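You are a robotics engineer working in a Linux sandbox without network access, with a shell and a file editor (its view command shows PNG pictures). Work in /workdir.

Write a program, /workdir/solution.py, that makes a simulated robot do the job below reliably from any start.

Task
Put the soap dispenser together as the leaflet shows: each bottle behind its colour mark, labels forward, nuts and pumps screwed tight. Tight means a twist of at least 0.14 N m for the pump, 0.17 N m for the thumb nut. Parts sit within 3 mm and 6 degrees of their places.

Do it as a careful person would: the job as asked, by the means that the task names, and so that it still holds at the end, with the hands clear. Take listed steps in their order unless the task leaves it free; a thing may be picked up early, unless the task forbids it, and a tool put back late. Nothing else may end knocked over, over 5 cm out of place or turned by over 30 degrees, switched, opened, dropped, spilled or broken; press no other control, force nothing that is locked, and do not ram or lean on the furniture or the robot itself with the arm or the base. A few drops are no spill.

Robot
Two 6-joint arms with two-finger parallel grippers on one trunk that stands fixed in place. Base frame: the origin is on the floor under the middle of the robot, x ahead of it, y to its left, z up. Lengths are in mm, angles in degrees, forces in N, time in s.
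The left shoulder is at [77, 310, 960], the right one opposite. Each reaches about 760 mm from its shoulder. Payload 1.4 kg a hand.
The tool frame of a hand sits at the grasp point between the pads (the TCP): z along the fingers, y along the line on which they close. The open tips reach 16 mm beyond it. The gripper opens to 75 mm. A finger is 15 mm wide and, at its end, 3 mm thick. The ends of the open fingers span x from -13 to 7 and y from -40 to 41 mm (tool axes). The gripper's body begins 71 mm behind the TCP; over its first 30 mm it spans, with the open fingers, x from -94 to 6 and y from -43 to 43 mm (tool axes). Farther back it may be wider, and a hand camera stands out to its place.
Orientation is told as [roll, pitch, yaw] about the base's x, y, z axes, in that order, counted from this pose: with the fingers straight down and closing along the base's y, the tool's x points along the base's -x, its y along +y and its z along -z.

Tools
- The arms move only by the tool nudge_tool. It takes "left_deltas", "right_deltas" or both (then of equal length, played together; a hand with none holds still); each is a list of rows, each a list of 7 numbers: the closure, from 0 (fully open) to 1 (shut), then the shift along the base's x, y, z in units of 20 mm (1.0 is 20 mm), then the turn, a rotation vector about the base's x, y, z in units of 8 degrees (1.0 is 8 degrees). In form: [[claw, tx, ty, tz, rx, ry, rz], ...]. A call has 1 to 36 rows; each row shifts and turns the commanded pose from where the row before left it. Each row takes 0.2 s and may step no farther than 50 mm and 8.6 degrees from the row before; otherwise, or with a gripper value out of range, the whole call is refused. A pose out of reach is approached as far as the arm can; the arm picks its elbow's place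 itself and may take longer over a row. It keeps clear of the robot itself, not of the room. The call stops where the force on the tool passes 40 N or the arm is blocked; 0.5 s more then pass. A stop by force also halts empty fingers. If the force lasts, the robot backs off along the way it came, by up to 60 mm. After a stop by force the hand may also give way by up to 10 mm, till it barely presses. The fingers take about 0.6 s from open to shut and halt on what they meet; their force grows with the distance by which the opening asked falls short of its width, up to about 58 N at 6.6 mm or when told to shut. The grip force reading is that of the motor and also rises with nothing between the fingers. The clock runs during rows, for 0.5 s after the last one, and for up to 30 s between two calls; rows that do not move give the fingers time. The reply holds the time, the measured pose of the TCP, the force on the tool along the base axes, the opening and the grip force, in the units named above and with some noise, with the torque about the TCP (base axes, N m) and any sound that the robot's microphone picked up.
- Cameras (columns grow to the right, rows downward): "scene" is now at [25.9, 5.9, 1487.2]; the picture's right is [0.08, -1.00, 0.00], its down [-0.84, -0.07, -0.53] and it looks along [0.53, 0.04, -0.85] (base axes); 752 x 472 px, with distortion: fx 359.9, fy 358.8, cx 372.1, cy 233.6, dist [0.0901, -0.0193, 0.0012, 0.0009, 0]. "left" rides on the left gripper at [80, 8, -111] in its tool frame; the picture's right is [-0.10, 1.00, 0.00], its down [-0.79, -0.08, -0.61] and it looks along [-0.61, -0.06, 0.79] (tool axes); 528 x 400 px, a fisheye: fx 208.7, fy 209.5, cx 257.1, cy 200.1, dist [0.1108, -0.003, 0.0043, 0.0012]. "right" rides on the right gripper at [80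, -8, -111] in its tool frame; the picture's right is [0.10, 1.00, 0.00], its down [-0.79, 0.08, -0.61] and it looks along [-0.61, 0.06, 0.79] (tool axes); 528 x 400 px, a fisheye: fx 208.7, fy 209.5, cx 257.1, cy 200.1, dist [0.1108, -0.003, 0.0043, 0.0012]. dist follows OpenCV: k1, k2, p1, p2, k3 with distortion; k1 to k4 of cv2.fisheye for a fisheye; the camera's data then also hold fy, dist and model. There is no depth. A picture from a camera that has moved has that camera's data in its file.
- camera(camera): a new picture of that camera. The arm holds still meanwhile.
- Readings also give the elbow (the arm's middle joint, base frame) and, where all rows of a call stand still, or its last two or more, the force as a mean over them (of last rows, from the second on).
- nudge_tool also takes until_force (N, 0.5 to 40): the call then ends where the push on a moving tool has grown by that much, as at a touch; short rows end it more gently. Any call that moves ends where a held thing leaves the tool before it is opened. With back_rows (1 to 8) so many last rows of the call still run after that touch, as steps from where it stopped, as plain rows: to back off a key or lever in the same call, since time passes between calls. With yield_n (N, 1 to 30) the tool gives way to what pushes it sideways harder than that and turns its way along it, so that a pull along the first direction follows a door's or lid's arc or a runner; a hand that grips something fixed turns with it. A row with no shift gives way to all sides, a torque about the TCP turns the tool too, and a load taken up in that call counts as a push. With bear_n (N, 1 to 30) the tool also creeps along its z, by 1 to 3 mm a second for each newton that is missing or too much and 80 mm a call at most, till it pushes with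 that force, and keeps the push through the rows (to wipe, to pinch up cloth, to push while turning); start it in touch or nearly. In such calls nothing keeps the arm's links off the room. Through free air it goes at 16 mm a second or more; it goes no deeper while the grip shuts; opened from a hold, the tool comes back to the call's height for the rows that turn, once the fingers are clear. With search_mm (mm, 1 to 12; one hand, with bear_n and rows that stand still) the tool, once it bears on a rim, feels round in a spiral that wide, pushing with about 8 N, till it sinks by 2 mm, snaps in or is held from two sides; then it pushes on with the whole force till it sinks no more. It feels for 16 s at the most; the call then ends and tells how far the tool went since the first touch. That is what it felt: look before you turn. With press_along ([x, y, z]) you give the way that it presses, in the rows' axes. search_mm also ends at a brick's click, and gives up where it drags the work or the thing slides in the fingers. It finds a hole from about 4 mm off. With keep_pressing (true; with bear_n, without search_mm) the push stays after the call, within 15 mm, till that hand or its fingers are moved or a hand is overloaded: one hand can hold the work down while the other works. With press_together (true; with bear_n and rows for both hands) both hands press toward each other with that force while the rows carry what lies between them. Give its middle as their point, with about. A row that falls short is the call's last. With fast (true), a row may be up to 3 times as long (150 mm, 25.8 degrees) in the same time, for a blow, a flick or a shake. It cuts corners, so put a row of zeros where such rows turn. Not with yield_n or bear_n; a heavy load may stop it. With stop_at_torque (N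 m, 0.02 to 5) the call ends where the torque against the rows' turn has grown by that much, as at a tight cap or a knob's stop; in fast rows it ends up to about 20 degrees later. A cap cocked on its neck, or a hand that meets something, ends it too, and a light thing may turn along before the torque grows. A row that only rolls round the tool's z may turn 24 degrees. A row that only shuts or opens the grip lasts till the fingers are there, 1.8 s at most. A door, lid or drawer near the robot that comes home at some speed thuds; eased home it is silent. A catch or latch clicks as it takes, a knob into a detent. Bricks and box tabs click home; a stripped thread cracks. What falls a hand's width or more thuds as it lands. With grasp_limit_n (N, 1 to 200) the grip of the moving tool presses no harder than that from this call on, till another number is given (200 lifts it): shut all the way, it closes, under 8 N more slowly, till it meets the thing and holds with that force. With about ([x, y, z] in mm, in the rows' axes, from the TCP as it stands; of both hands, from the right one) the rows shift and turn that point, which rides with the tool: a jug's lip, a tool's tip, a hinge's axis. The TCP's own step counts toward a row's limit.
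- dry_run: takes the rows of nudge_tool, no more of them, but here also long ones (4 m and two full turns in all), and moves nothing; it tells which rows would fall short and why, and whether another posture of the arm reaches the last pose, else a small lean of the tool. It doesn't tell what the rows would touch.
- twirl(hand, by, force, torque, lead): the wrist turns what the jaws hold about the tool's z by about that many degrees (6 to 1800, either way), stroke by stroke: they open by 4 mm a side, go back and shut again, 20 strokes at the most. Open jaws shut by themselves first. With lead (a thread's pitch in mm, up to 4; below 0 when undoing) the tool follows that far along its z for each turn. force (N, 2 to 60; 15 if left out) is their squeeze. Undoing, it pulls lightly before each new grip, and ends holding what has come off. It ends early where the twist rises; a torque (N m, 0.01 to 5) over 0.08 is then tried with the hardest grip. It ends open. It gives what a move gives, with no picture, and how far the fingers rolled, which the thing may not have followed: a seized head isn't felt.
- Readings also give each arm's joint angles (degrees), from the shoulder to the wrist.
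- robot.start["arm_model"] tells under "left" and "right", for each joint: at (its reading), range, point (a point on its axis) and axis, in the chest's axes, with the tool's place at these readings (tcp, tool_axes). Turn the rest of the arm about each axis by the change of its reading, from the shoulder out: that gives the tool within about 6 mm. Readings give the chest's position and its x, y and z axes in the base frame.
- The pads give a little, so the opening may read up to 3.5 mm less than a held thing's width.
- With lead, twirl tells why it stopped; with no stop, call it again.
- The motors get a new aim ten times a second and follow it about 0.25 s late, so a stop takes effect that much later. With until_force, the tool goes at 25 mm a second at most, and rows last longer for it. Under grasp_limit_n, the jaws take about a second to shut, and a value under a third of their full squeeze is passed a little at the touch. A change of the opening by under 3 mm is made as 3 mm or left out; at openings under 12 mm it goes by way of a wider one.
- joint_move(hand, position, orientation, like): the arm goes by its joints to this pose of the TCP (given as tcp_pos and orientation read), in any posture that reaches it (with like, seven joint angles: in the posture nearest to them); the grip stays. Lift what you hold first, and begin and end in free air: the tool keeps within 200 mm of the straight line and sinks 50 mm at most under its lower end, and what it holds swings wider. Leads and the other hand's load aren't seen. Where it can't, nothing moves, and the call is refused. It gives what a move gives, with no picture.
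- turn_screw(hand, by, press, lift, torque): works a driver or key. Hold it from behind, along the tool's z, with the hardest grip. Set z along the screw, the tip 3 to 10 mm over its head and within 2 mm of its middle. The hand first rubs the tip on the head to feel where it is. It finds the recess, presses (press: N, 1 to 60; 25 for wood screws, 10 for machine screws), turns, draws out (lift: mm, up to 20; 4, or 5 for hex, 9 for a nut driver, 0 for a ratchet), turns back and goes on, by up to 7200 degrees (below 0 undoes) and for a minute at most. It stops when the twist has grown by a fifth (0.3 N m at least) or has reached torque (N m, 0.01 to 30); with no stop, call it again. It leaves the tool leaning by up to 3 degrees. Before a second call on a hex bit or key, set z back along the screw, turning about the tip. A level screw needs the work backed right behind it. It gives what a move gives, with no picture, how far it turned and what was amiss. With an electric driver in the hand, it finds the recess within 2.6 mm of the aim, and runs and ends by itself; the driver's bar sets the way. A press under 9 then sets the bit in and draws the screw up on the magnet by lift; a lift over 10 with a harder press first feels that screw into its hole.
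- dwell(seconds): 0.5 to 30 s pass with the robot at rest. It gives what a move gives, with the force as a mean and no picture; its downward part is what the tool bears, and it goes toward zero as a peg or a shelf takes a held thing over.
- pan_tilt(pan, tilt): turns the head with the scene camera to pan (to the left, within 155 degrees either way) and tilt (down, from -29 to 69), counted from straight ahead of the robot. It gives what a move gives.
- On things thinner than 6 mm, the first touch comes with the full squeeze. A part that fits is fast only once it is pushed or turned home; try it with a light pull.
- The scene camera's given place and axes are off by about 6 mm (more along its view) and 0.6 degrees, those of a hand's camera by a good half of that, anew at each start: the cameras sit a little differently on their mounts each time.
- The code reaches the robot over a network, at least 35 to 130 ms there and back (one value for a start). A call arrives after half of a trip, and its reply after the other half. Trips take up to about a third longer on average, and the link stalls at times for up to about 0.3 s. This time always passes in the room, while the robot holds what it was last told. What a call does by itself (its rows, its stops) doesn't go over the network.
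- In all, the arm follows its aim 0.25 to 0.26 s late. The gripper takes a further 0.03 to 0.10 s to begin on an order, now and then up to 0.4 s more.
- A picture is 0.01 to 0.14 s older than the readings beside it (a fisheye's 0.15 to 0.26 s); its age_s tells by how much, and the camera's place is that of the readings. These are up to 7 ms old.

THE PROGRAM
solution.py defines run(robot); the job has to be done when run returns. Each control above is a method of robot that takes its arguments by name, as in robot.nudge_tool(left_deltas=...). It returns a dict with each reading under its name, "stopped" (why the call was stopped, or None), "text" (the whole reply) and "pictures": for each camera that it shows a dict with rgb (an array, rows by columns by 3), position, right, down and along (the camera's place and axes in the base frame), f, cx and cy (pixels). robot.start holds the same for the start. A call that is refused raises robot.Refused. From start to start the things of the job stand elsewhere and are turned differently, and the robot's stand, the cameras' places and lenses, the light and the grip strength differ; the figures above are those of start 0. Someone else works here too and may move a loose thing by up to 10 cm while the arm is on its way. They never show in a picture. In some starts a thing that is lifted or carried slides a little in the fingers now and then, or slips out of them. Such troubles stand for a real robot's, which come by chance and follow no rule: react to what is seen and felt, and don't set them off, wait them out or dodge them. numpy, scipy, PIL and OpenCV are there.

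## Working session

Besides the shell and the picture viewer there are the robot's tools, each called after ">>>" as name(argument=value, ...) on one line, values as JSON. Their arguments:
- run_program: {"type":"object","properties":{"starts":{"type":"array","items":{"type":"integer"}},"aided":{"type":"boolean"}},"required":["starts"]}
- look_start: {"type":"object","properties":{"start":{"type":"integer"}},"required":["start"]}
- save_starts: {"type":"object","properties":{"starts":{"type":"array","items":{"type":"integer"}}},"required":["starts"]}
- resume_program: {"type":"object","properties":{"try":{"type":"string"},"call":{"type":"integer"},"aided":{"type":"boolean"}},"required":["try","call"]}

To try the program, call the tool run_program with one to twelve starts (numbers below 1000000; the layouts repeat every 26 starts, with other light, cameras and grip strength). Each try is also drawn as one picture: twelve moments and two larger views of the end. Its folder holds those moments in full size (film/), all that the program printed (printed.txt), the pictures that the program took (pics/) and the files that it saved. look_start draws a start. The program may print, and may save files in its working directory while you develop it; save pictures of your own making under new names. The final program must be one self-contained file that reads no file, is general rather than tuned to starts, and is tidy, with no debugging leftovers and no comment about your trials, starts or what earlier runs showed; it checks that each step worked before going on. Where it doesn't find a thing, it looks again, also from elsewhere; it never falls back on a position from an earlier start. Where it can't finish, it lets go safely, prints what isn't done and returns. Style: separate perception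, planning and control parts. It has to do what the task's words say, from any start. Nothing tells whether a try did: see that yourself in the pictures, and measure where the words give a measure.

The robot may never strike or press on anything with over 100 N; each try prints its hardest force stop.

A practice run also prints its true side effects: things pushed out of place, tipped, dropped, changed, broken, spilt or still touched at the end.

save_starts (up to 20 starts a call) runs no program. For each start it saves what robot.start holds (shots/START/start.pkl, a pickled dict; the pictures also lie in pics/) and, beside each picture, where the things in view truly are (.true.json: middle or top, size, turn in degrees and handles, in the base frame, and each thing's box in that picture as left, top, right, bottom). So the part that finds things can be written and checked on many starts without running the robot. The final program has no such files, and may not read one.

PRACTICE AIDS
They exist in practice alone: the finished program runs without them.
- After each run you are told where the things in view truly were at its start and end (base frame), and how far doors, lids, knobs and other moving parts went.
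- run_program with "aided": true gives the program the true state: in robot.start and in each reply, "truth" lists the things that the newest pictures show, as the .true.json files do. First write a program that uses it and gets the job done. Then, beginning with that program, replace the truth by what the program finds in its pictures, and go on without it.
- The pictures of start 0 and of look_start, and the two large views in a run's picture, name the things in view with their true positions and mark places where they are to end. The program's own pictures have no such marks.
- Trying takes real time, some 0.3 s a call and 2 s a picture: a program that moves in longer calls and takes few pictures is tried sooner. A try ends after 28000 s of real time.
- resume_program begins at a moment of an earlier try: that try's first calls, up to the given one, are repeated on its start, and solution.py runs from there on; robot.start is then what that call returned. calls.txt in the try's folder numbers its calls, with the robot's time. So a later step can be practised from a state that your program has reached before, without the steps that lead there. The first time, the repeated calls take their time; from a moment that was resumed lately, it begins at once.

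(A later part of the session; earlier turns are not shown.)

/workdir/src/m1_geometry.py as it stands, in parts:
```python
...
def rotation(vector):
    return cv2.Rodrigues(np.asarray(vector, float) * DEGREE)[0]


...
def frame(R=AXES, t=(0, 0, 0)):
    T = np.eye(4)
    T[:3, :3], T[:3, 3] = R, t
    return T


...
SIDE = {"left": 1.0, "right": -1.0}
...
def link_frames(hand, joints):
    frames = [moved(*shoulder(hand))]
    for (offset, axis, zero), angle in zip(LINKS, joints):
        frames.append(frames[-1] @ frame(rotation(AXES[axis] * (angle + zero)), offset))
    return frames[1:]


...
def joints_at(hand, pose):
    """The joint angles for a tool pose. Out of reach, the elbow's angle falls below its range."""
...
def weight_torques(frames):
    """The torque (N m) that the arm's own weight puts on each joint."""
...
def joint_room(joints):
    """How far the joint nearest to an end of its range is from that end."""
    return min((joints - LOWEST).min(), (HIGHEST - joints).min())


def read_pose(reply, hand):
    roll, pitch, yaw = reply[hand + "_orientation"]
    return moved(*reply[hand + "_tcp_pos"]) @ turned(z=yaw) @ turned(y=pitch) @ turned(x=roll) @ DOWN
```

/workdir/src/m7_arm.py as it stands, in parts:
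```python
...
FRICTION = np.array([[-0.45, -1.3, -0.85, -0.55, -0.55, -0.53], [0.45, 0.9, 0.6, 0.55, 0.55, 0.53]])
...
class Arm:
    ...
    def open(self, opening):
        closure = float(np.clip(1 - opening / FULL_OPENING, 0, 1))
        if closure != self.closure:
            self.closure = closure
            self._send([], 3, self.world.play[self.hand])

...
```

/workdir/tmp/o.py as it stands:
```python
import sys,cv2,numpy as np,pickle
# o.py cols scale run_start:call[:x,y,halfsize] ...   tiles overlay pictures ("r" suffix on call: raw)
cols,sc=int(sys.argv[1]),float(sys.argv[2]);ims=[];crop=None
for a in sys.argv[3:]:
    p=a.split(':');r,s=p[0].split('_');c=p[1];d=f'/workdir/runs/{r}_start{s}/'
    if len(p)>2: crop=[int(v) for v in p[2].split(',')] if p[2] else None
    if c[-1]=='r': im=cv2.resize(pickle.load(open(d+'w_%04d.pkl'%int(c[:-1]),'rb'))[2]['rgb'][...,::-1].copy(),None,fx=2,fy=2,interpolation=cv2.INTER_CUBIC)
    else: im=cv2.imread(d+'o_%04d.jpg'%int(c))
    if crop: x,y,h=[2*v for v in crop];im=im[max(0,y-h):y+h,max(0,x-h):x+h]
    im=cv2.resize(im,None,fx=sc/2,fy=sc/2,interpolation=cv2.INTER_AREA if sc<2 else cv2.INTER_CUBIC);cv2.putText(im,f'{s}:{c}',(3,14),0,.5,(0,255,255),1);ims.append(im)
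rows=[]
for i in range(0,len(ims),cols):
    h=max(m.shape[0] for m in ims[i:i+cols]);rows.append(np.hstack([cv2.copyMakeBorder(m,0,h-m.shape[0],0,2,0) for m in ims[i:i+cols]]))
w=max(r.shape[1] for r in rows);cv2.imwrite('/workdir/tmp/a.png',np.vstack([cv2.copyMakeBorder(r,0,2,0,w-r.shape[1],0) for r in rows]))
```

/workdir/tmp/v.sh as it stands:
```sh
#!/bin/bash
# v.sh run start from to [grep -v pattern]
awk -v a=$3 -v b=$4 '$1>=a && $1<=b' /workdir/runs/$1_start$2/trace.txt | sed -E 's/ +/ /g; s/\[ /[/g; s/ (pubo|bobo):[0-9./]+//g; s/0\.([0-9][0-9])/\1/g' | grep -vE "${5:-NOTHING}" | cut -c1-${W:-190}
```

View /workdir/tmp/a.png

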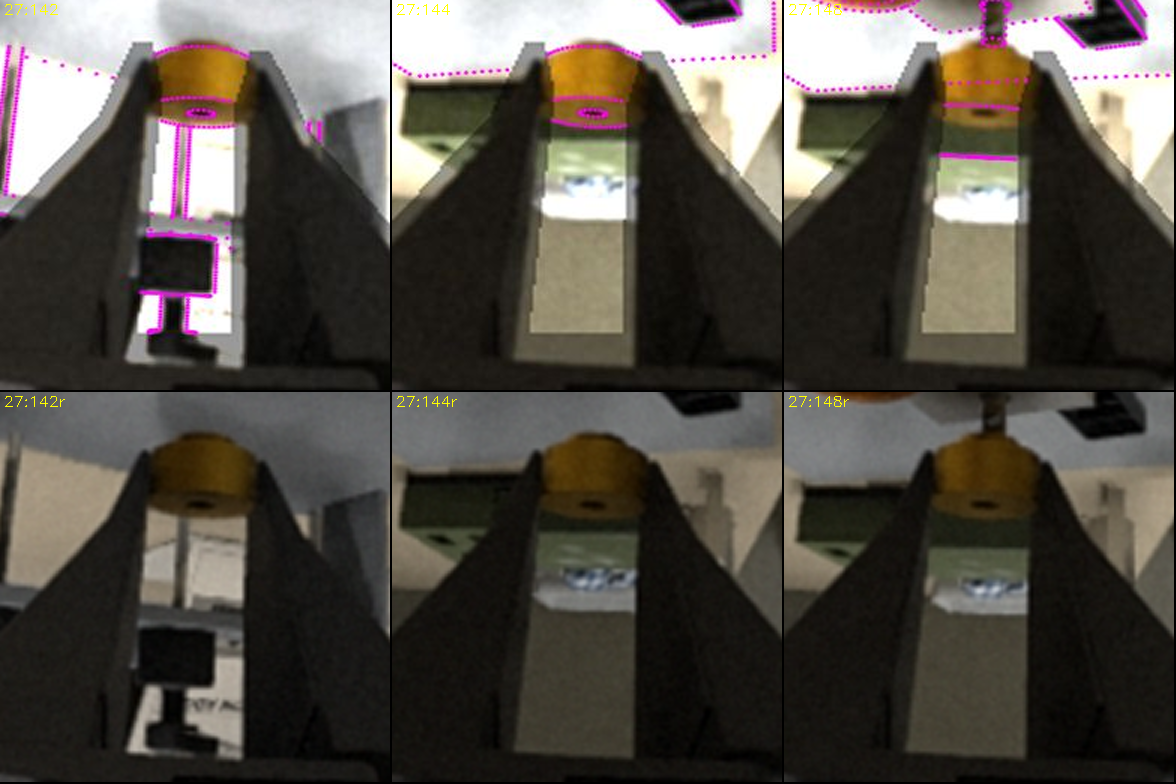

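```bash
cd /workdir && for e in 26:152 26:183 26:201 28:133 28:617 28:650 28:710 29:261 29:303 29:344 30:299 30:313 30:352 31:114 31:444 31:530 31:544 31:657 31:751 31:787 31:823 32:105 32:608 32:656; do s=${e%:*}; c=${e#*:}; echo -n "$e "; W=400 tmp/v.sh 024 $s $c $c | grep -E "see . | on (None|holder|left|right)" | sed -E 's/^ [0-9]+ [0-9]+ //; s/ [a-z]+:[0-9./]+//g; s/grip.*//' | tr '\n' ' ' | cut -c1-150; echo; done; python3 tmp/o.py 4 2 024_28:617:257,190,90 024_31:444 024_31:530 024_31:544 024_31:657 024_32:608 024_32:656 024_28:710 024_31:751 024_31:114 024_32:105 024_28:133
```

```text
26:152 see r !finu:52/1.00/09 first nut on right T(-107 22 149 y-8 t0) err(0.0 -0.6 -19.4 y0 l12)  

26:183 see r !finu:50/1.00/09 first nut on right T(-108 21 148 y-18 t0) err(0.4 0.8 -19.0 y-0 l12)  

26:201 see r !finu:40/1.00/29 first nut on None T(341 -55 21 y-16 t90) err(0.4 -0.2 -4.5 y0 l0)  

28:133 see r !finu:07/1.00/04 first nut on None T(6 -224 16 y-80 t0) err(45.3 -28.0 0.5 y0 l0)  

28:617 see r !thpu:39/57/36 third pump on right T(-62 20 109 y-83 t0) err(-0.4 0.4 -0.4 y3 l0)  

28:650 see r !thpu:38/58/33 third pump on right T(-61 21 109 y-84 t0) err(-0.3 -0.4 -0.5 y4 l0)  

28:710 see l !thpu:47/89/30 third pump on holder T(-51 23 107 y101 t0) err(-0.9 0.4 -0.3 y2 l0)  

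29:261 see l !senu:69/71/27 second nut on left T(96 34 141 y-139 t15) err(11.9 -21.0 2.7 y0 l2)  

29:303 see l !senu:65/80/11 second nut on left T(96 42 125 y-131 t16) err(20.0 -34.1 3.6 y0 l3)  

29:344 see l !senu:64/81/30 second nut on left T(108 22 120 y-99 t0) err(3.3 -5.9 -10.3 y-0 l24)  

30:299 see l !senu:09/1.00/06 second nut on None T(-325 57 16 y169 t0) err(23.0 79.1 0.5 y0 l0)  

30:313 see r !senu:53/1.00/12 second nut on right T(104 23 145 y-116 t0) err(-0.2 0.4 -19.4 y-0 l9)  

30:352 see r !senu:56/1.00/09 second nut on right T(107 21 145 y-120 t1) err(-1.2 1.6 -18.2 y-0 l12)  

31:114 see l !plate:34/95/29 plate on None T(-2 -177 23 y-5 t0) err(3.2 2.2 -12.0 y0 l0)  

31:444 see l !fipu:46/90/34 first pump on holder T(51 21 105 y-75 t0) err(-1.3 -0.6 -0.4 y1 l0)  

31:530 see l !sepu:48/90/27 second pump on holder T(6 23 107 y99 t0) err(-1.1 -0.8 -0.6 y3 l0)  

31:544 see l !sepu:49/91/35 second pump on holder T(-5 21 105 y-79 t0) err(-0.7 0.1 -0.1 y0 l0)  

31:657 see l !thpu:41/90/32 third pump on holder T(-50 21 107 y92 t0) err(-1.4 0.6 -0.6 y2 l0)  

31:751 see l !pan:57/1.00/34 pan on holder T(3 -38 24 y1 t0) err(-4.8 0.5 1.8 y-0 l6)  

31:787 see r !pan:41/1.00/17 pan on holder T(9 -46 24 y-1 t0) err(-10.4 3.4 -2.3 y0 l3)  

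31:823 see r !pan:43/1.00/16 pan on holder T(12 -43 24 y0 t0) err(-11.9 2.1 -2.2 y-0 l1)  

32:105 see l !plate:34/94/31 plate on None T(3 189 23 y-169 t0) err(-4.9 -2.0 -12.0 y-0 l0)  

32:608 see r !thpu:43/55/35 third pump on right T(61 24 109 y107 t0) err(1.0 -0.4 -0.4 y3 l0)  

32:656 see l !thpu:55/91/33 third pump on holder T(50 20 107 y-72 t0) err(1.3 0.1 -0.2 y0 l1)  
```

View /workdir/tmp/a.png

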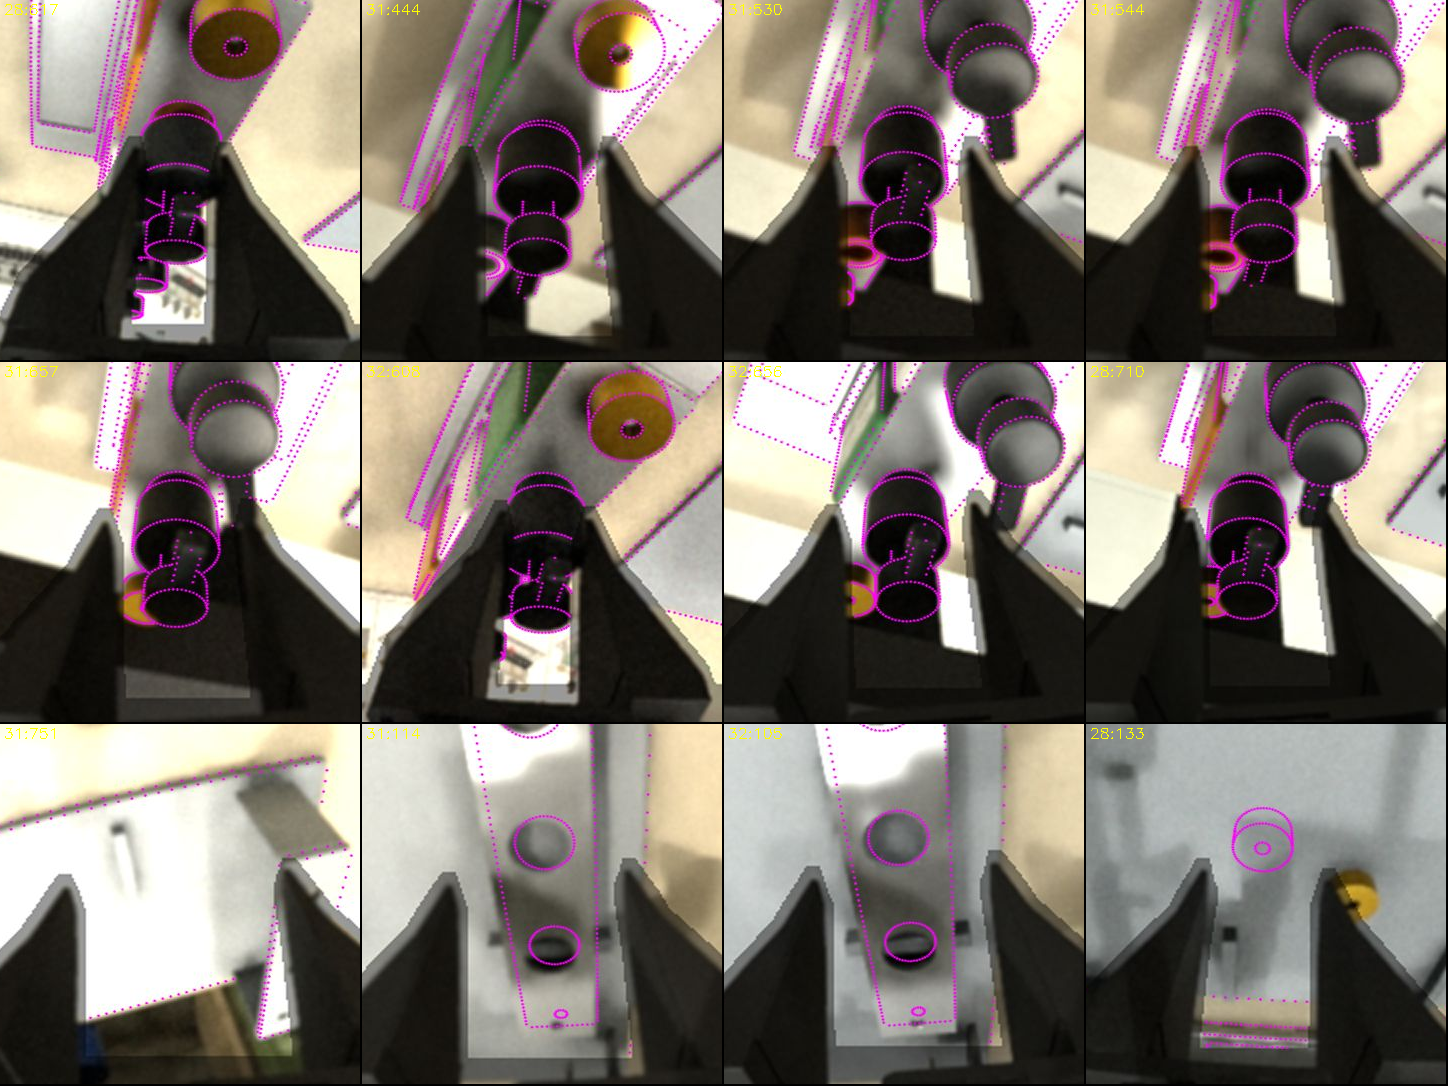

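```bash
cd /workdir && W=130 tmp/v.sh 024 33 62 84 "see . |settle|grip white|take " ; W=130 tmp/v.sh 024 29 251 262 "see . |settle|take |grip sec"; W=130 tmp/v.sh 024 30 150 190 "see . |settle|slide miss"; python3 tmp/o.py 4 2 024_29:258:257,200,90 024_29:261 024_33:75 024_30:183
```

```text
 63 190 white bottle on None T(-184 -338 66 y-87 t0) err(-2.1 2.1 0.0 y-0 l0) [-8. -3. -5. -8.]
 63 190 travel left
 65 198 white bottle on None T(-184 -338 66 y-87 t0) err(-2.1 2.1 0.0 y-0 l0) [-8. -3. -8. -8.]
 65 198 plan white bottle left tilt 0.0 cost 0
 66 201 travel left
 68 206 white bottle on None T(-184 -338 66 y-87 t0) err(-1.7 2.5 0.0 y-0 l0) [-8. -3. -8. -8.]
 68 206 line_up left left 1.8 white bottle
 71 211 white bottle on None T(-184 -338 66 y-87 t0) err(-1.7 2.6 0.0 y-1 l0) [-8. -3. -8. -8.]
 72 214 slide miss [2.2 -0.7 2.9] [0.2 -0.4 -0. ] F [0.4 0.6 1.8]
 72 214 shut_on left white bottle 30
 73 216 opening 21.4
 74 219 slide miss [-1.1 -0.1 -9. ] [-0.3 1. -0. ] F [2. 1.6 -4. ]
 75 219 white bottle on left T(-182 -338 93 y-87 t1) err(-0.9 3.5 -2.0 y0 l2) grip [0. -0.4 111.5 -128.3 -126.2 -0.6] [-8. -3. -8.
 75 219 bring left white bottle
 75 219 travel left
 77 231 STOP nudge_tool stopped in row 13 (left hand): the held thing left the tool; the commanded pose is now the measured one
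 77 231 SOUND ['heard: thud']
 77 231 TROUBLE in travel the left arm was stopped: stopped in row 13 (left hand): the held thing left the tool; the commanded pos
 77 231 clear
 82 243 search white bottle True T(113 -48 37 y-180 t96) err(-94.1 205.3 29.0 y-17 l0)
 82 243 white bottle on None T(113 -48 37 y-180 t96) err(-94.1 205.5 29.0 y-17 l0) [0. 0. 0. 0.]
 82 243 travel right
 84 255 white bottle on None T(113 -48 37 y-180 t96) err(-94.1 205.5 29.0 y-17 l0) [0. 0. 0. 0.]
 84 255 TROUBLE in see the white bottle is not where it was
 84 255 clear
 251 623 == done screw the first nut on T(-109 23 114 y-136 t0) err(0.6 -0.6 0.5 y-0 l0) | holder T(337 97 798 y11 t0) err(-6.8 -1
 251 623 == screw the second nut on
 251 623 plan second nut left tilt 40.0 cost 0.0
 251 623 travel left
 253 629 second nut on None T(39 -292 16 y-149 t0) err(2.1 0.5 0.5 y-0 l0) 
 253 629 line_up left left 1.8 second nut
 255 632 second nut on None T(39 -292 16 y-149 t0) err(2.0 0.5 0.5 y-0 l0) 
 256 634 slide miss [0.1 -1. 2. ] [0.3 -0.2 -0.5] F [0.2 -0.5 1.4]
 256 634 shut_on left second nut 40
 257 636 opening 23.2
 258 639 slide miss [-0.4 2.9 -12.8] [1.3 0.6 -0.3] F [-0.6 1.9 -2.1]
 259 639 second nut on left T(36 -289 43 y-150 t2) err(6.6 -11.1 -8.2 y-0 l18) grip [4.9 -0.1 31.1 -63.6 -110.5 34.3] 
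 259 639 bring left second nut
 259 639 travel left
 261 645 second nut on left T(96 34 141 y-139 t15) err(11.9 -21.0 2.7 y0 l2) grip [-8.2 -0.1 37.3 -65.1 -113.1 33. ] 
 261 645 TROUBLE in see the second nut is not where it was
 261 645 clear
 261 645 put_back left second nut
 262 648 travel left
 150 353 first nut on right T(-111 22 144 y47 t1) err(0.2 -0.9 0.1 y0 l1) grip [4.3 -0. 21.4 85.9 -148.8 -7.2] 
 150 353 feed right first nut
 150 353 line_up right first nut 0.7 first nut holder
 153 359 first nut on right T(-109 24 126 y47 t1) err(0.3 -1.8 -0.4 y0 l0) grip [4.1 -0.1 21.5 85.9 -148.9 -7.1] 
 157 368 first nut on right T(-109 24 127 y47 t1) err(0.6 -2.2 0.4 y-0 l0) grip [4. -0.1 21.7 86. -149. -7. ] 
 159 371 first nut on right T(-108 23 120 y47 t0) err(-0.1 -1.4 0.2 y0 l1) grip [3.8 -0.1 21.8 86.3 -149.6 -6.3] 
 159 371 start_thread right first nut -1 60.0
 160 375 let_go right first nut holder
 164 380 first nut on holder T(-108 23 120 y-13 t0) err(0.5 -1.0 0.5 y0 l0) 
 164 380 tighten first nut
 165 382 travel left
 170 400 first nut on holder T(-108 23 120 y-13 t0) err(0.2 -1.0 -0.0 y0 l1) 
 170 400 line_up left left 2.2 first nut
 173 406 first nut on holder T(-108 23 120 y-13 t0) err(0.2 -1.0 0.1 y0 l1) 
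 174 408 shut_on left first nut 32.0
 175 410 opening 22.4
 178 420 stroke left 230.0 twists [-02, 0.0, -02] free 06 h 4.96
 180 421 first nut on holder T(-108 23 120 y121 t0) err(0.0 -1.0 -0.4 y-0 l1) 
 181 430 shut_on left first nut 32.0
 182 432 opening 22.4
 185 441 stroke left 230.0 twists [-01, -01, 01] free 06 h 4.42
 187 443 first nut on holder T(-108 23 119 y-105 t0) err(0.0 -0.9 -0.0 y-0 l1) 
 188 451 shut_on left first nut 32.0
 189 454 TROUBLE in shut_on the fingers did not close on the first nut
 189 454 clear[ WARN:0@0.008] global loadsave.cpp:275 findDecoder imread_('/workdir/runs/024_start29/o_0258.jpg'): can't open/read file: check file path/integrity
Traceback (most recent call last):
  File "/workdir/tmp/o.py", line 9, in <module>
    if crop: x,y,h=[2*v for v in crop];im=im[max(0,y-h):y+h,max(0,x-h):x+h]
                                          ~~^^^^^^^^^^^^^^^^^^^^^^^^^^^^^^^
TypeError: 'NoneType' object is not subscriptable
```

```bash
cd /workdir && cat > tmp/lg.py <<'E'
import pickle,sys,numpy as np
r,s,a,b=sys.argv[1],sys.argv[2],int(sys.argv[3]),int(sys.argv[4]);keys=sys.argv[5:]
for n,k,kw,o in pickle.load(open(f'/workdir/runs/{r}_start{s}/log.pkl','rb')):
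    if a<=n<=b:
        h='left' if 'left_deltas' in kw else 'right' if 'right_deltas' in kw else None
        if h: print(n,h[0],len(kw[h+'_deltas']),'cl %.2f'%kw[h+'_deltas'][-1][0],o['time_s'],o[h+'_tcp_pos'],'w',o[h+'_gripper_width'],'g',o[h+'_grasp_force'],'F',o[h+'_force'],'Tz',o[h+'_wrist_torque'][2],*[(t['centre'],t['yaw'],t['tilt']) for t in o.get('truth') or [] if any(x in t['name'] for x in keys)])
E
python3 tmp/lg.py 024 30 173 190;  python3 tmp/lg.py 024 33 72 78; python3 tmp/o.py 4 2 024_29:259:257,200,90 024_29:259r 024_33:75 024_30:187
```

```text
174 l 5 cl 0.44 408.3 [420.6, -33.3, 880.8] w 40.5 g 0.2 F [5.3, -4.5, 0.6] Tz 0.08
175 l 3 cl 1.00 410.2 [420.2, -32.3, 879.6] w 22.4 g 28.2 F [4.4, -4.1, -0.1] Tz 0.05
176 l 15 cl 1.00 413.8 [419.1, -32.5, 878.0] w 22.4 g 27.6 F [1.4, -2.2, 3.0] Tz 0.06
177 l 15 cl 1.00 417.4 [419.9, -32.6, 877.3] w 22.4 g 27.5 F [0.5, -2.1, 5.3] Tz 0.07
178 l 9 cl 1.00 419.8 [421.7, -30.3, 876.9] w 22.4 g 27.6 F [-0.5, -0.5, 1.1] Tz 0.05
179 l 3 cl 0.44 421.2 [421.9, -30.0, 876.6] w 41.5 g 0.0 F [0.7, -1.9, 1.5] Tz 0.05
181 l 34 cl 0.44 429.5 [421.1, -33.9, 881.5] w 41.5 g 0.0 F [-4.3, 4.3, -2.0] Tz -0.01
182 l 3 cl 1.00 431.5 [419.7, -32.9, 881.5] w 22.4 g 29.9 F [-1.8, 3.3, 2.0] Tz -0.01
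183 l 16 cl 1.00 435.3 [419.7, -32.4, 882.3] w 22.4 g 29.3 F [2.5, -2.3, 0.7] Tz 0.06
184 l 15 cl 1.00 439.0 [420.4, -32.6, 881.8] w 22.4 g 28.9 F [2.5, -2.2, 0.8] Tz 0.05
185 l 9 cl 1.00 441.4 [421.5, -30.3, 881.6] w 22.4 g 29.0 F [1.1, -1.6, -2.1] Tz 0.07
186 l 3 cl 0.44 442.8 [421.5, -29.7, 881.4] w 42.2 g 0.1 F [0.1, -0.2, 0.4] Tz 0.03
188 l 34 cl 0.44 451.1 [423.9, -35.5, 893.2] w 42.2 g 0.0 F [-3.1, 3.3, -1.2] Tz -0.07
189 l 3 cl 1.00 453.5 [423.8, -36.1, 895.1] w 0.0 g 0.0 F [-2.3, 2.5, -0.8] Tz 0.0
190 l 4 cl 1.00 454.9 [424.7, -38.0, 898.1] w 0.0 g 0.1 F [1.8, -1.0, -1.3] Tz -0.04
72 l 8 cl 0.47 213.9 [437.7, 487.8, 863.0] w 39.1 g 0.1 F [0.4, 0.6, 1.8] Tz 0.06
73 l 3 cl 1.00 216.1 [436.4, 487.7, 860.4] w 21.4 g 26.8 F [-1.1, 0.4, 3.0] Tz 0.0
74 l 9 cl 1.00 218.6 [434.9, 486.1, 887.9] w 21.4 g 26.5 F [2.0, 1.6, -4.0] Tz -0.04
76 l 36 cl 1.00 227.3 [404.7, 268.6, 1007.5] w 21.1 g 26.3 F [4.8, -1.6, -1.0] Tz -0.02
77 l 15 cl 1.00 230.8 [336.0, 150.0, 913.0] w 0.0 g 5.9 F [0.7, 0.4, 1.0] Tz -0.03
78 l 4 cl 1.00 232.2 [336.3, 149.8, 912.6] w 0.0 g 6.0 F [-0.4, 0.6, 0.6] Tz -0.05
```

View /workdir/tmp/a.png

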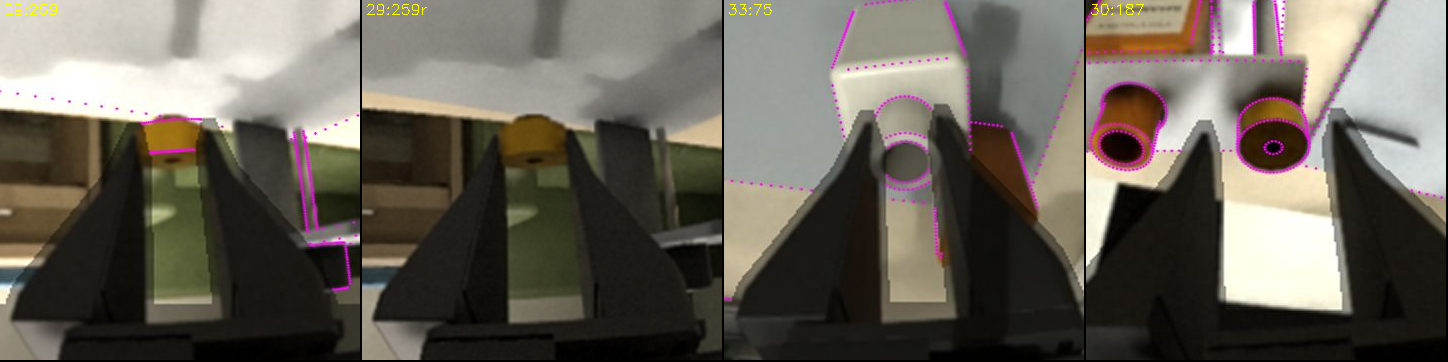

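```bash
cd /workdir && W=120 tmp/v.sh 024 32 395 484 "see . |settle|slide miss|line_up|shut_on|opening" | sed 's/first pump//; s/grip.*//'; for s in 28 31 32; do grep -B1 -A3 "start_thread.*pump" runs/024_start$s/trace.txt | grep -oE "^ *[0-9]+|on (right|holder) T\([^)]*\)" | grep " on\|^on" | tr '\n' ' '; echo; done
```

```text
 395 976  on right T(-52 25 183 y129 t1) err(1.7 1.4 -1.0 y0 l0) 
 397 980  on right T(-52 26 162 y130 t1) err(0.6 -0.5 -0.0 y0 l0) 
 398 984 feed right 
 401 989  on right T(-53 28 122 y129 t1) err(0.9 -0.4 0.4 y1 l0) 
 403 992  on right T(-51 26 122 y129 t2) err(0.4 0.2 -0.0 y1 l0) 
 405 995  on right T(-52 26 109 y130 t0) err(0.9 -0.2 -0.1 y0 l1) 
 405 995 start_thread right  -2 35.0
 406 998 let_go right  holder
 410 1003  on holder T(-51 23 108 y95 t0) err(0.3 -0.2 0.2 y3 l0) 
 410 1003 tighten 
 411 1006 travel left
 415 1025  on holder T(-51 23 108 y95 t0) err(0.8 0.0 0.4 y3 l0) 
 418 1030  on holder T(-51 23 108 y95 t0) err(1.0 0.1 0.5 y3 l0) 
 422 1042 stroke left 161.14 twists [01, -01] free 08 h 5.03
 424 1044  on holder T(-61 20 107 y-64 t0) err(0.9 -0.2 -0.6 y2 l0) 
 428 1055  on holder T(-61 20 107 y-64 t0) err(1.0 -0.2 -0.5 y2 l0) 
 432 1067 stroke left 180.0 twists [0.0, 01] free 08 h 2.85
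 434 1069  on holder T(-52 25 105 y117 t0) err(0.8 -0.2 0.1 y2 l0) 
 438 1080  on holder T(-52 25 105 y117 t0) err(0.8 -0.2 0.0 y3 l0) 
 448 1098 stroke left 181.0 twists [05, 01, 02, 03, -0.0, -02, 01, -04] free 08 h 1.35
 450 1100  on holder T(-61 20 104 y-63 t0) err(0.4 -0.6 -0.2 y2 l0) 
 454 1111  on holder T(-61 20 104 y-63 t0) err(0.6 -0.6 -0.4 y2 l0) 
 471 1137 stroke left 182.0 twists [-01, 02, 01, -01, 01, -01, -02, -02, 01, -02, 01, 12, 15, 45] free 08 h 08
 473 1139  on holder T(-52 26 102 y128 t0) err(-0.2 -0.3 0.5 y3 l0) 
 476 1148  on holder T(-52 26 102 y128 t0) err(-0.0 -0.2 0.3 y4 l0) 
 481 1157 stroke left 265 twists [62, 76] free 08 h 24
 483 1158  on holder T(-52 26 102 y128 t0) err(0.4 -0.5 0.3 y2 l0) 
 484 1162 == done screw the  on T(-52 26 102 y128 t0) err(0.4 -0.5 0.3 y2 l0) | holder T(385 119 798 y174 t0) 
 484 1162 == screw the second pump on
 484 1162 plan second pump right tilt 25.0 cost 0.0
 484 1162 take second pump
 484 1162 
on right T(51 20 109 y-61 t0) on holder T(50 23 108 y-96 t0) on right T(-5 20 109 y-73 t0) on holder T(-5 24 108 y-107 t0) on right T(-62 21 109 y-81 t0) on holder T(-62 24 108 y-116 t0) 
on right T(53 20 109 y-53 t1) on holder T(51 22 108 y-87 t0) on right T(-4 21 109 y-72 t0) on holder T(-5 24 108 y-106 t0) on right T(-60 20 109 y-72 t0) on holder T(-62 23 108 y-107 t0) 
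on right T(-52 26 109 y130 t0) on holder T(-51 23 108 y95 t0) on right T(4 26 109 y119 t0) on holder T(6 22 108 y84 t0) on right T(61 24 108 y108 t0) on holder T(61 22 108 y73 t0) 
```

```bash
cd /workdir && W=140 tmp/v.sh 024 31 724 751 "see . |settle|line_up|shut_on|opening" | sed 's/grip.*//'; W=140 tmp/v.sh 024 32 745 773 "see . |settle|line_up|shut_on|opening" | sed 's/grip.*//'; ls runs/024_start31/o_07[2-5]*; ls runs/024_start32/o_07[4-7]*
```

```text
 724 1759 pan on left T(-11 351 55 y61 t1) err(-0.7 -0.9 1.1 y-0 l1) 
 724 1759 bring left pan
 724 1759 travel left
 727 1770 pan on left T(6 -50 76 y0 t17) err(-1.5 0.7 1.4 y-0 l16) 
 728 1774 slide miss [-1. -4.4 3.8] [-0.4 -0.2 0. ] F [0.4 -1. 1.5]
 728 1774 feed left pan
 732 1781 pan on left T(4 -35 37 y-1 t17) err(-0.6 0.5 0.9 y0 l16) 
 735 1787 pan on left T(4 -37 41 y-1 t17) err(-0.6 0.8 0.7 y0 l16) 
 737 1790 pan on left T(3 -36 39 y-1 t17) err(-0.3 0.2 1.0 y0 l16) 
 738 1793 slide miss [-1.2 -0.2 4.5] [-0.1 -0.1 0.1] F [1.4 -0.7 2.7]
 739 1793 pan on left T(2 -34 30 y0 t17) err(-0.9 0.0 0.9 y-1 l16) 
 741 1798 pan on left T(5 -37 28 y0 t16) err(-0.6 1.0 0.1 y0 l16) 
 742 1801 slide miss [4.5 6.9 2.3] [0.4 0.2 0.3] F [5.3 -0.8 2.3]
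 743 1803 slide miss [3.1 3.2 6.5] [1.2 -0.6 -0.3] F [-3.7 5. 1.3]
 744 1803 pan on left T(-1 -37 28 y0 t18) err(1.0 0.4 0.2 y0 l17) 
 744 1803 let_go left pan holder
 748 1808 pan on holder T(3 -38 24 y1 t0) err(-4.7 0.5 1.8 y-0 l6) 
 748 1808 travel left
 751 1818 pan on holder T(3 -38 24 y1 t0) err(-4.8 0.5 1.8 y-0 l6) 
 751 1818 TROUBLE in see the pan is not where it was
 751 1818 clear
 745 1747 pan on left T(-2 -54 64 y3 t18) err(-1.0 -0.7 0.4 y-1 l19) 
 746 1750 slide miss [-9.4 2.4 -2. ] [-2.2 2.5 2.2] F [-1.1 0.1 0.8]
 746 1750 feed left pan
 752 1762 pan on left T(-1 -31 40 y1 t16) err(-1.3 -0.3 1.3 y-0 l17) 
 757 1772 pan on left T(-3 -33 39 y1 t15) err(-1.3 1.3 -5.3 y1 l18) 
 761 1780 pan on left T(-1 -36 46 y0 t15) err(-0.9 2.2 -5.0 y1 l16) 
 762 1783 slide miss [2.6 -1.9 2.2] [-1.1 -0.2 0.2] F [-2.5 -0.9 1.1]
 763 1783 pan on left T(-5 -34 33 y0 t16) err(-0.7 1.6 -4.5 y1 l17) 
 764 1786 slide miss [8.5 -6.5 8.5] [-1.3 -1.2 -0.4] F [2.8 -2. -2.2]
 765 1788 slide miss [4.1 -1.5 2. ] [-1.6 -2.4 0.3] F [-4.7 1.2 7.4]
 766 1788 pan on left T(1 -40 30 y0 t16) err(0.3 1.5 -5.2 y1 l18) 
 766 1788 let_go left pan holder
 770 1793 pan on holder T(-2 -37 24 y-1 t0) err(-0.8 1.4 -2.6 y0 l1) 
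 770 1793 travel left
 773 1802 pan on holder T(-2 -37 24 y-1 t0) err(-0.0 0.3 -0.2 y-0 l1) 
 773 1802 TROUBLE in fit_pan it does not lie in its rim
 773 1802 clear
runs/024_start31/o_0720.jpg
runs/024_start31/o_0724.jpg
runs/024_start31/o_0727.jpg
runs/024_start31/o_0732.jpg
runs/024_start31/o_0735.jpg
runs/024_start31/o_0737.jpg
runs/024_start31/o_0739.jpg
runs/024_start31/o_0741.jpg
runs/024_start31/o_0744.jpg
runs/024_start31/o_0748.jpg
runs/024_start31/o_0751.jpg
runs/024_start31/o_0755.jpg
runs/024_start31/o_0759.jpg
runs/024_start32/o_0743.jpg
runs/024_start32/o_0745.jpg
runs/024_start32/o_0752.jpg
runs/024_start32/o_0757.jpg
runs/024_start32/o_0761.jpg
runs/024_start32/o_0763.jpg
runs/024_start32/o_0766.jpg
runs/024_start32/o_0770.jpg
runs/024_start32/o_0773.jpg
runs/024_start32/o_0776.jpg
```

```bash
cd /workdir && python3 tmp/o.py 3 1.8 024_31:727:257,150,140 024_31:739 024_31:744 024_31:748 024_32:770r 024_32:773r
```

```text
(no output)
```

View /workdir/tmp/a.png

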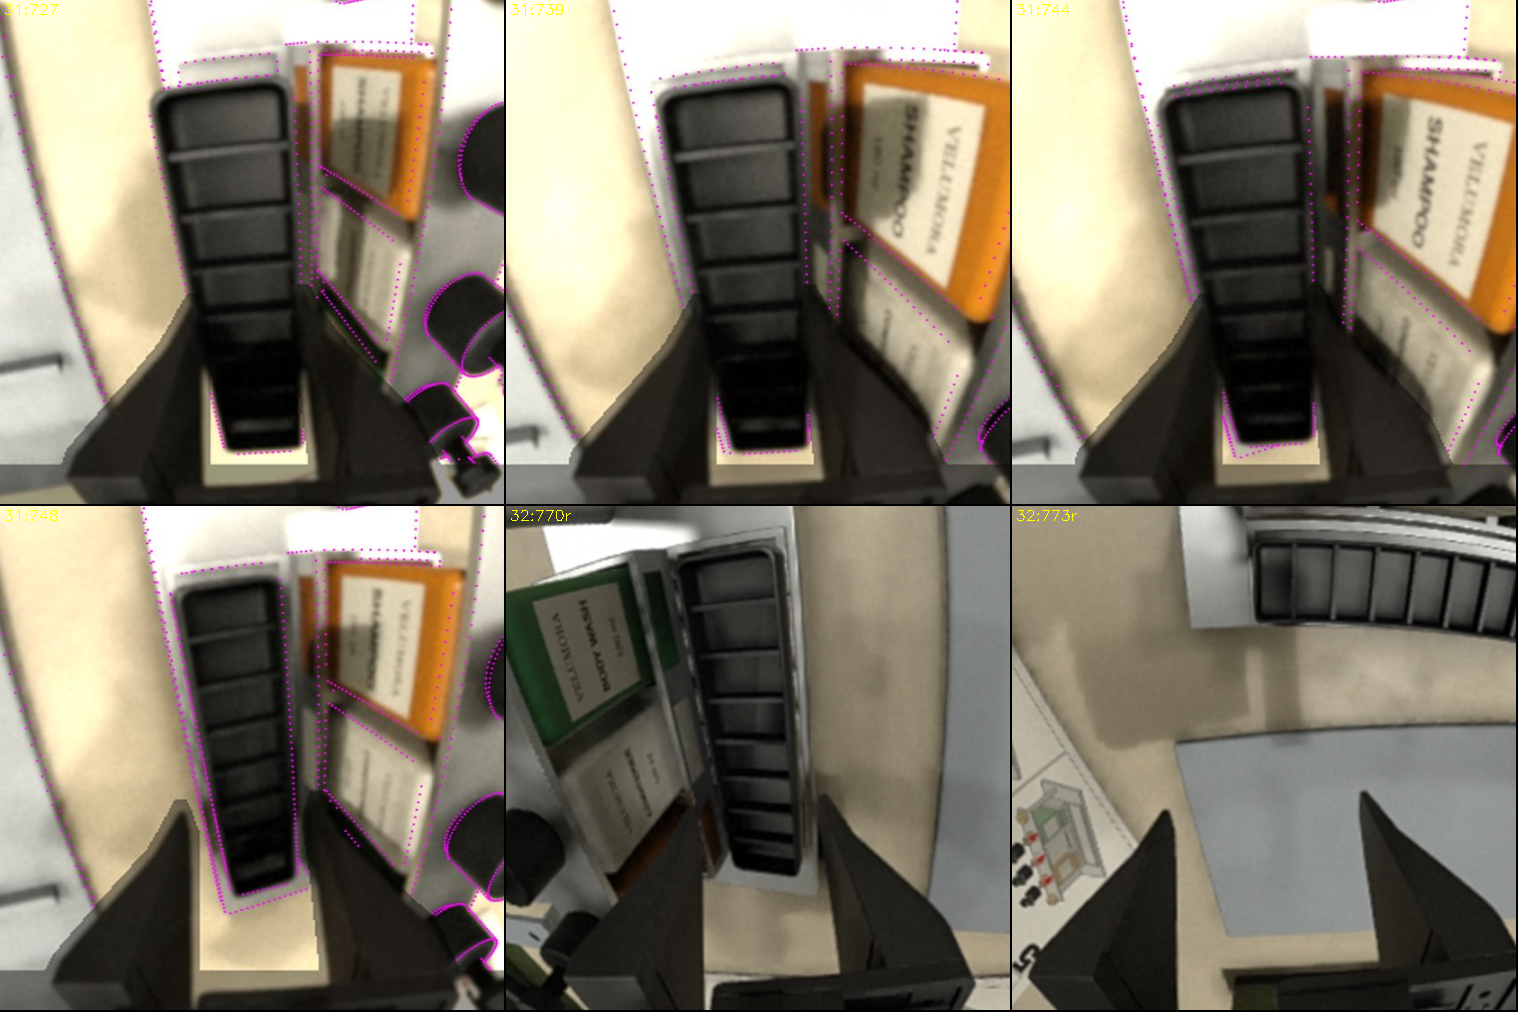

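```bash
cd /workdir && python3 tmp/lg.py 024 31 740 748 pan; python3 - <<'E'
import pickle,numpy as np,glob,re
# how far does the tool move in relax (first call of let_go)?
for s in (28,31,32):
    L={n:(k,kw,o) for n,k,kw,o in pickle.load(open(f'/workdir/runs/024_start{s}/log.pkl','rb'))}
    out=[]
    for l in open(f'/workdir/runs/024_start{s}/trace.txt'):
        w=l.split()
        if len(w)>3 and w[2]=='let_go':
            n=int(w[0]);h=w[3];p=[np.array(L[i][2][h+'_tcp_pos']) for i in (n,n+1,n+2)];out.append('%s %s %s'%(w[5][:3] if len(w)>6 else w[4][:3],(p[1]-p[0]).round(0).astype(int),(p[2]-p[1]).round(0).astype(int)))
    print(s,'; '.join(out))
E
```

```text
740 l 20 cl 1.00 1798.1 [350.7, 71.4, 782.8] w 39.3 g 21.2 F [3.1, -3.5, 7.6] Tz -0.05 ([348.0, 69.0, 768.0], 6.0, 16)
742 l 9 cl 1.00 1801.3 [343.0, 68.5, 783.2] w 39.3 g 20.9 F [5.3, -0.8, 2.3] Tz -0.04 ([342.0, 69.0, 768.0], 6.0, 17)
743 l 6 cl 1.00 1803.1 [344.8, 68.2, 783.0] w 39.3 g 20.5 F [-3.7, 5.0, 1.3] Tz 0.02 ([342.0, 68.0, 768.0], 6.0, 18)
745 l 4 cl 1.00 1805.2 [349.8, 66.4, 788.1] w 39.3 g 21.3 F [-3.5, 1.9, -0.6] Tz 0.03 ([346.0, 65.0, 772.0], 6.0, 17)
746 l 3 cl 0.36 1806.5 [349.5, 66.8, 788.5] w 48.3 g 0.0 F [-1.5, 2.6, -0.5] Tz 0.01 ([346.0, 68.0, 764.0], 7.0, 0)
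747 l 7 cl 0.36 1808.5 [350.1, 56.1, 820.8] w 48.3 g 0.0 F [-0.1, 0.6, -1.4] Tz -0.05 ([346.0, 68.0, 764.0], 7.0, 0)Traceback (most recent call last):
  File "<stdin>", line 9, in <module>
KeyError: 'left_tcp_pos'
```

```bash
cd /workdir && cat > tmp/band.py <<'E'
exec(open('/workdir/tmp/lib.py').read())
def load(r,s):
    log=pickle.load(open(f'/workdir/runs/{r}_start{s}/log.pkl','rb'));first=pickle.load(open(f'/workdir/runs/{r}_start{s}/ck_0000.pkl','rb'))[5]
    C={h:read_pose(first,h) for h in SIDE};Q={h:joints_at(h,C[h]) for h in SIDE};out=[]
    for n,k,kw,o in log:
        if k!='nudge_tool': continue
        h='left' if 'left_deltas' in kw else 'right';path=[joints_at(h,C[h])]
        for row in kw[h+'_deltas']:
            C[h]=frame(rotation(np.array(row[4:])*8)@C[h][:3,:3],C[h][:3,3]+20*np.array(row[1:4]));path.append(joints_at(h,C[h]))
        q=joints_at(h,read_pose(o,h))
        if o['stopped']: C[h]=read_pose(o,h);Q[h]=q;continue
        out.append(dict(n=n,h=h,path=np.array(path),q0=Q[h],q=q,cl=kw[h+'_deltas'][-1][0],tau=weight_torques(link_frames(h,q)),o=o));Q[h]=q
    return out
if __name__=='__main__':
  for s in (26,28,29,30,31,32):
    D=load('024',s)
    for h in SIDE:
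        txt=[]
        for j in range(6):
            up=[];dn=[]
            for d in D:
                if d['h']!=h or d['cl']==1: continue
                p=d['path'][:,j];i=len(p)-1
                sg=np.sign(p[-1]-p[max(0,len(p)-6)])
                while i>0 and (p[i]-p[i-1])*sg>-1e-3: i-=1
                if abs(p[-1]-p[i])>4: (up if sg>0 else dn).append(p[-1]-d['q'][j])
            txt.append('%5.2f~%.2f %5.2f~%.2f'%(np.median(dn),np.std(dn),np.median(up),np.std(up)) if up and dn else '-')
        print(s,h[0],' | '.join(txt))
E
python3 tmp/band.py; python3 - <<'E'
import pickle,glob,numpy as np
np.set_printoptions(precision=1,suppress=True,linewidth=200)
import sys;sys.argv=['x']
for s in (30,31):
  for f in sorted(glob.glob(f'/workdir/runs/024_start{s}/ck_*.pkl'))[2::2]:
    A=pickle.load(open(f,'rb'))[1];print(s,f[-8:-4],A['left']['trail'].ravel(),A['right']['trail'].ravel())
E
```

```text
26 l -0.29~0.12  0.38~0.13 | -1.47~0.37  1.08~0.23 | -1.09~0.25  0.59~0.24 | -0.63~0.19  0.50~0.18 | -0.52~0.11  0.65~0.09 | -0.70~0.21  0.52~0.13
26 r -0.34~0.13  0.24~0.05 | -1.01~0.25  0.95~0.14 | -1.07~0.30  0.75~0.13 | -1.16~0.37  0.83~0.30 | -0.74~0.04  0.64~0.05 | -0.58~0.13  0.62~0.09
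28 l -0.19~0.11  0.33~0.22 | -0.98~0.27  2.25~0.00 | -1.24~0.50  0.59~0.43 | -0.76~0.52  0.75~0.32 | -0.75~0.13  0.68~0.16 | -0.44~0.19  0.52~0.28
28 r -0.38~0.15  0.28~0.09 | -1.08~0.31  1.20~0.10 | -0.99~0.41  0.78~0.40 | -1.12~0.33  0.76~0.27 | -0.65~0.09  1.07~0.29 | -0.37~0.14  0.55~0.37
29 l -0.29~0.14  0.42~0.23 | -1.24~0.40  0.93~0.48 | -0.92~1.37  0.95~0.54 | -0.71~0.73  0.26~0.40 | -0.79~0.25  0.64~0.05 | -0.48~0.27  1.20~0.39
29 r -0.31~0.10  0.34~0.04 | -1.25~0.11  0.66~0.00 | -0.80~0.00  0.96~0.21 | -0.76~0.63  0.32~0.00 | - | -0.72~0.12  0.56~0.00
30 l -0.37~0.16  0.25~0.09 | -1.22~0.34  1.40~0.28 | -1.11~0.44  0.85~0.53 | -0.66~0.63  0.27~0.90 | -0.72~0.10  0.48~0.01 | -0.48~0.22  0.81~0.38
30 r -0.43~0.11  0.21~0.03 | -1.06~0.43  1.06~0.37 | -1.02~0.48  1.12~0.25 | -1.15~0.46  0.64~0.43 | -0.50~0.10  0.58~0.09 | -0.55~0.18  0.63~0.11
31 l -0.04~0.20  0.26~0.30 | -1.40~0.50  1.11~0.39 | -2.28~0.75 -0.06~0.91 |  0.47~0.89  2.03~0.73 | -0.65~0.17  0.82~0.15 | -1.00~0.20  0.33~0.52
31 r -0.41~0.25  0.38~0.11 | -1.56~0.50  0.97~0.78 | -0.37~1.67  1.11~0.48 | -1.03~0.40  0.41~0.81 | -0.47~0.23  0.74~0.09 | -0.80~0.13  0.92~0.39
32 l -0.27~0.60  0.28~1.23 |  0.17~1.24  4.02~1.31 | -3.29~2.26 -0.62~1.44 | -0.58~1.71  0.84~1.68 | -0.51~1.30  0.82~1.44 | -0.12~1.22  0.49~0.54
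32 r -0.43~0.12  0.27~0.10 | -1.15~0.26  1.91~0.44 | -2.11~0.44  0.86~0.26 | -0.80~0.29  0.89~0.37 | -0.67~0.12  0.57~0.12 | -0.40~0.08  0.50~0.25
30 0031 [-0.4 -1.3 -0.8 -0.8 -0.7 -0.5  0.4  1.2  0.8  0.6  0.8  0.6] [-0.4 -1.6 -0.8 -0.9 -0.5 -0.6  0.3  0.9  1.2  0.6  0.5  0.5]
30 0083 [-0.5 -1.5 -1.2 -0.2 -0.7 -0.4  0.4  0.7  0.4  0.6  0.7  0.8] [-0.4 -1.6 -0.8 -0.9 -0.5 -0.6  0.3  0.9  1.2  0.6  0.5  0.5]
30 0139 [-0.4 -1.4 -1.2 -0.4 -0.7 -0.4  0.2  0.9  0.6  0.6  0.4  1. ] [-0.4 -2.8 -0.8 -1.  -0.4 -0.4  0.3  1.1  0.8  0.6  0.6  0.6]
31 0029 [-0.2 -1.  -0.8 -0.6 -0.5 -0.6  0.4  1.   0.6  0.6  0.6  0.6] [-0.4 -1.2 -0.8 -1.  -0.2 -0.8  0.5  0.9  1.1  0.6  0.5  0.6]
31 0085 [-0.2 -1.  -0.8 -0.7 -1.  -0.7  0.5  0.5  0.5  0.8  0.8  0.5] [-0.4 -1.2 -0.8 -1.  -0.2 -0.8  0.5  0.9  1.1  0.6  0.5  0.6]
31 0146 [-0.  -0.5 -0.8  0.1 -1.1 -1.   0.7  0.2  0.1  0.8  0.5  0.2] [-0.4 -1.2 -0.8 -1.  -0.2 -0.8  0.5  0.9  1.1  0.6  0.5  0.6]
31 0390 [ 0.1 -1.7 -0.8  0.4 -0.7 -1.   0.7  0.8  0.1  0.8  0.5  0. ] [-0.3 -1.4 -0.8 -0.7 -0.4 -0.8  0.3  1.2  1.2  0.6  0.5  0.9]
31 0598 [ 0.3 -1.4 -2.3  1.2 -0.8 -1.4  0.8  0.7 -0.9  2.5  0.8 -0.1] [-0.4 -1.5 -0.8 -1.  -0.4 -0.7  0.4  1.1  1.1  0.5  0.5  0.5]
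```

```bash
cd /workdir && cat > tmp/band2.py <<'E'
exec(open('/workdir/tmp/band.py').read().split("if __name__")[0])
r,s,h=sys.argv[1],int(sys.argv[2]),sys.argv[3]
D=[d for d in load(r,s) if d['h']==h];rows=[]
for d in D:
    P=d['path'];e=np.full(6,np.nan)
    for j in range(6):
        p=P[:,j];i=len(p)-1;sg=np.sign(p[-1]-p[max(0,len(p)-6)])
        while i>0 and (p[i]-p[i-1])*sg>-1e-3: i-=1
        if abs(p[-1]-p[i])>2.5 and d['cl']<1: e[j]=p[-1]-d['q'][j]-FRICTION[int(sg>0),j]
    rows.append((d['n'],e,min(joint_room(p) for p in P)))
for k in range(0,len(rows),25):
    R=rows[k:k+25];print(R[0][0],np.nanmedian([x[1] for x in R],0).round(1),'room %.1f'%min(x[2] for x in R))
E
python3 -W ignore tmp/band2.py 024 32 left; python3 -W ignore tmp/band2.py 024 31 left;  sed -n 1,3p runs/024_start32/calls.txt
```

```text
1 [-0.   0.   0.  -0.1  0.   0.2] room 5.6
43 [-0.1  0.4 -0.3  0.3  nan  0.3] room 1.1
82 [ 0.2  0.3 -0.1  0.1 -0.4 -0. ] room 1.5
119 [ 0.2  0.8 -0.2 -0.1 -0.5  nan] room 4.2
156 [-0.1  0.2  0.3 -0.1 -0.1  0.2] room 3.2
188 [ nan  0.2  nan -0.2  nan -0.1] room 3.5
217 [ nan  nan  nan -0.8  nan  0.1] room 3.5
244 [-0.1  0.9  0.1 -1.1 -0.1 -0.1] room 1.8
300 [ nan  1.4 -0.3 -0.9  nan -0.1] room 1.8
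330 [ nan  1.4 -0.5 -0.7  nan -0.3] room 1.9
357 [-0.9  1.2 -0.8 -0.6  0.3  1. ] room 1.9
411 [ 0.4  1.4 -1.2 -0.1 -0.1 -0.2] room 4.1
444 [ 0.2  1.6 -2.   0.4  0.3 -0. ] room 4.4
471 [ 0.2  1.4 -1.5  0.1  0.1 -0.2] room 4.2
531 [ 0.1  1.7 -1.9  0.2  0.1 -0.1] room 4.5
560 [ 0.1  1.5 -2.1  0.4  0.5 -0.3] room 5.3
649 [-0.5  1.6 -2.1  0.3  0.3  0.5] room 4.9
681 [ 0.3  1.9 -2.3  0.4  0.1 -0.3] room 4.9
708 [-1.   3.3 -5.4  5.5  0.4  1. ] room 4.8
738 [ 0.4  3.3 -8.1  5.9 -2.   1. ] room 23.9
772 [-2.4  3.2 -5.8  3.2  4.1  1.4] room 5.7
804 [-3.5  2.4 -3.9  4.6  4.4  2.7] room 22.1
1 [ 0.1  0.4  0.1 -0.  -0.1 -0.1] room 2.3
43 [ 0.   0.2  0.2 -0.4  0.3  0.1] room 2.0
80 [ 0.   0.3 -0.1 -0.  -0.2  0.1] room 1.2
116 [ 0.3  0.7 -0.4  0.3 -0.2 -0. ] room 2.2
179 [ nan  0.3  0.1  0.2  nan -0. ] room 2.3
209 [ nan  0.1  0.2  nan  nan -0.3] room 2.4
238 [ nan -0.3  0.2  nan  nan -0.6] room 2.7
264 [ 0.4 -0.2  0.1  0.1 -0.3 -0.4] room 2.2
300 [ nan -0.6 -0.1  0.4  nan -0.3] room 2.6
329 [ nan -0.2 -0.7  0.9  nan -0.4] room 2.6
357 [ nan -0.5 -0.4  0.9  nan -0.5] room 2.6
384 [ 0.2  0.4 -1.4  1.5  0.1 -0.4] room 1.9
445 [-0.  -0.1 -1.2  1.3  0.1 -0.1] room 1.8
475 [-0.2  0.2 -1.7  1.5  0.2  0.1] room 0.7
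537 [-0.2 -0.  -1.5  1.6  0.1  0.1] room 1.0
569 [ 0.   0.  -1.5  1.7 -0.3 -1. ] room 3.2
596 [-0.3 -0.  -1.6  1.7 -0.1 -0.3] room -0.3
675 [ 0.5 -0.4 -1.   1.7  0.1 -0.6] room 3.1
703 [-0.3 -0.5 -1.7  1.8 -0.1  1.3] room -0.3
734 [ 0.1 -0.7 -1.   1.4 -0.1 -0.4] room 2.2
1 6.6 s nudge_tool
2 10.2 s nudge_tool
3 11.4 s pan_tilt
```

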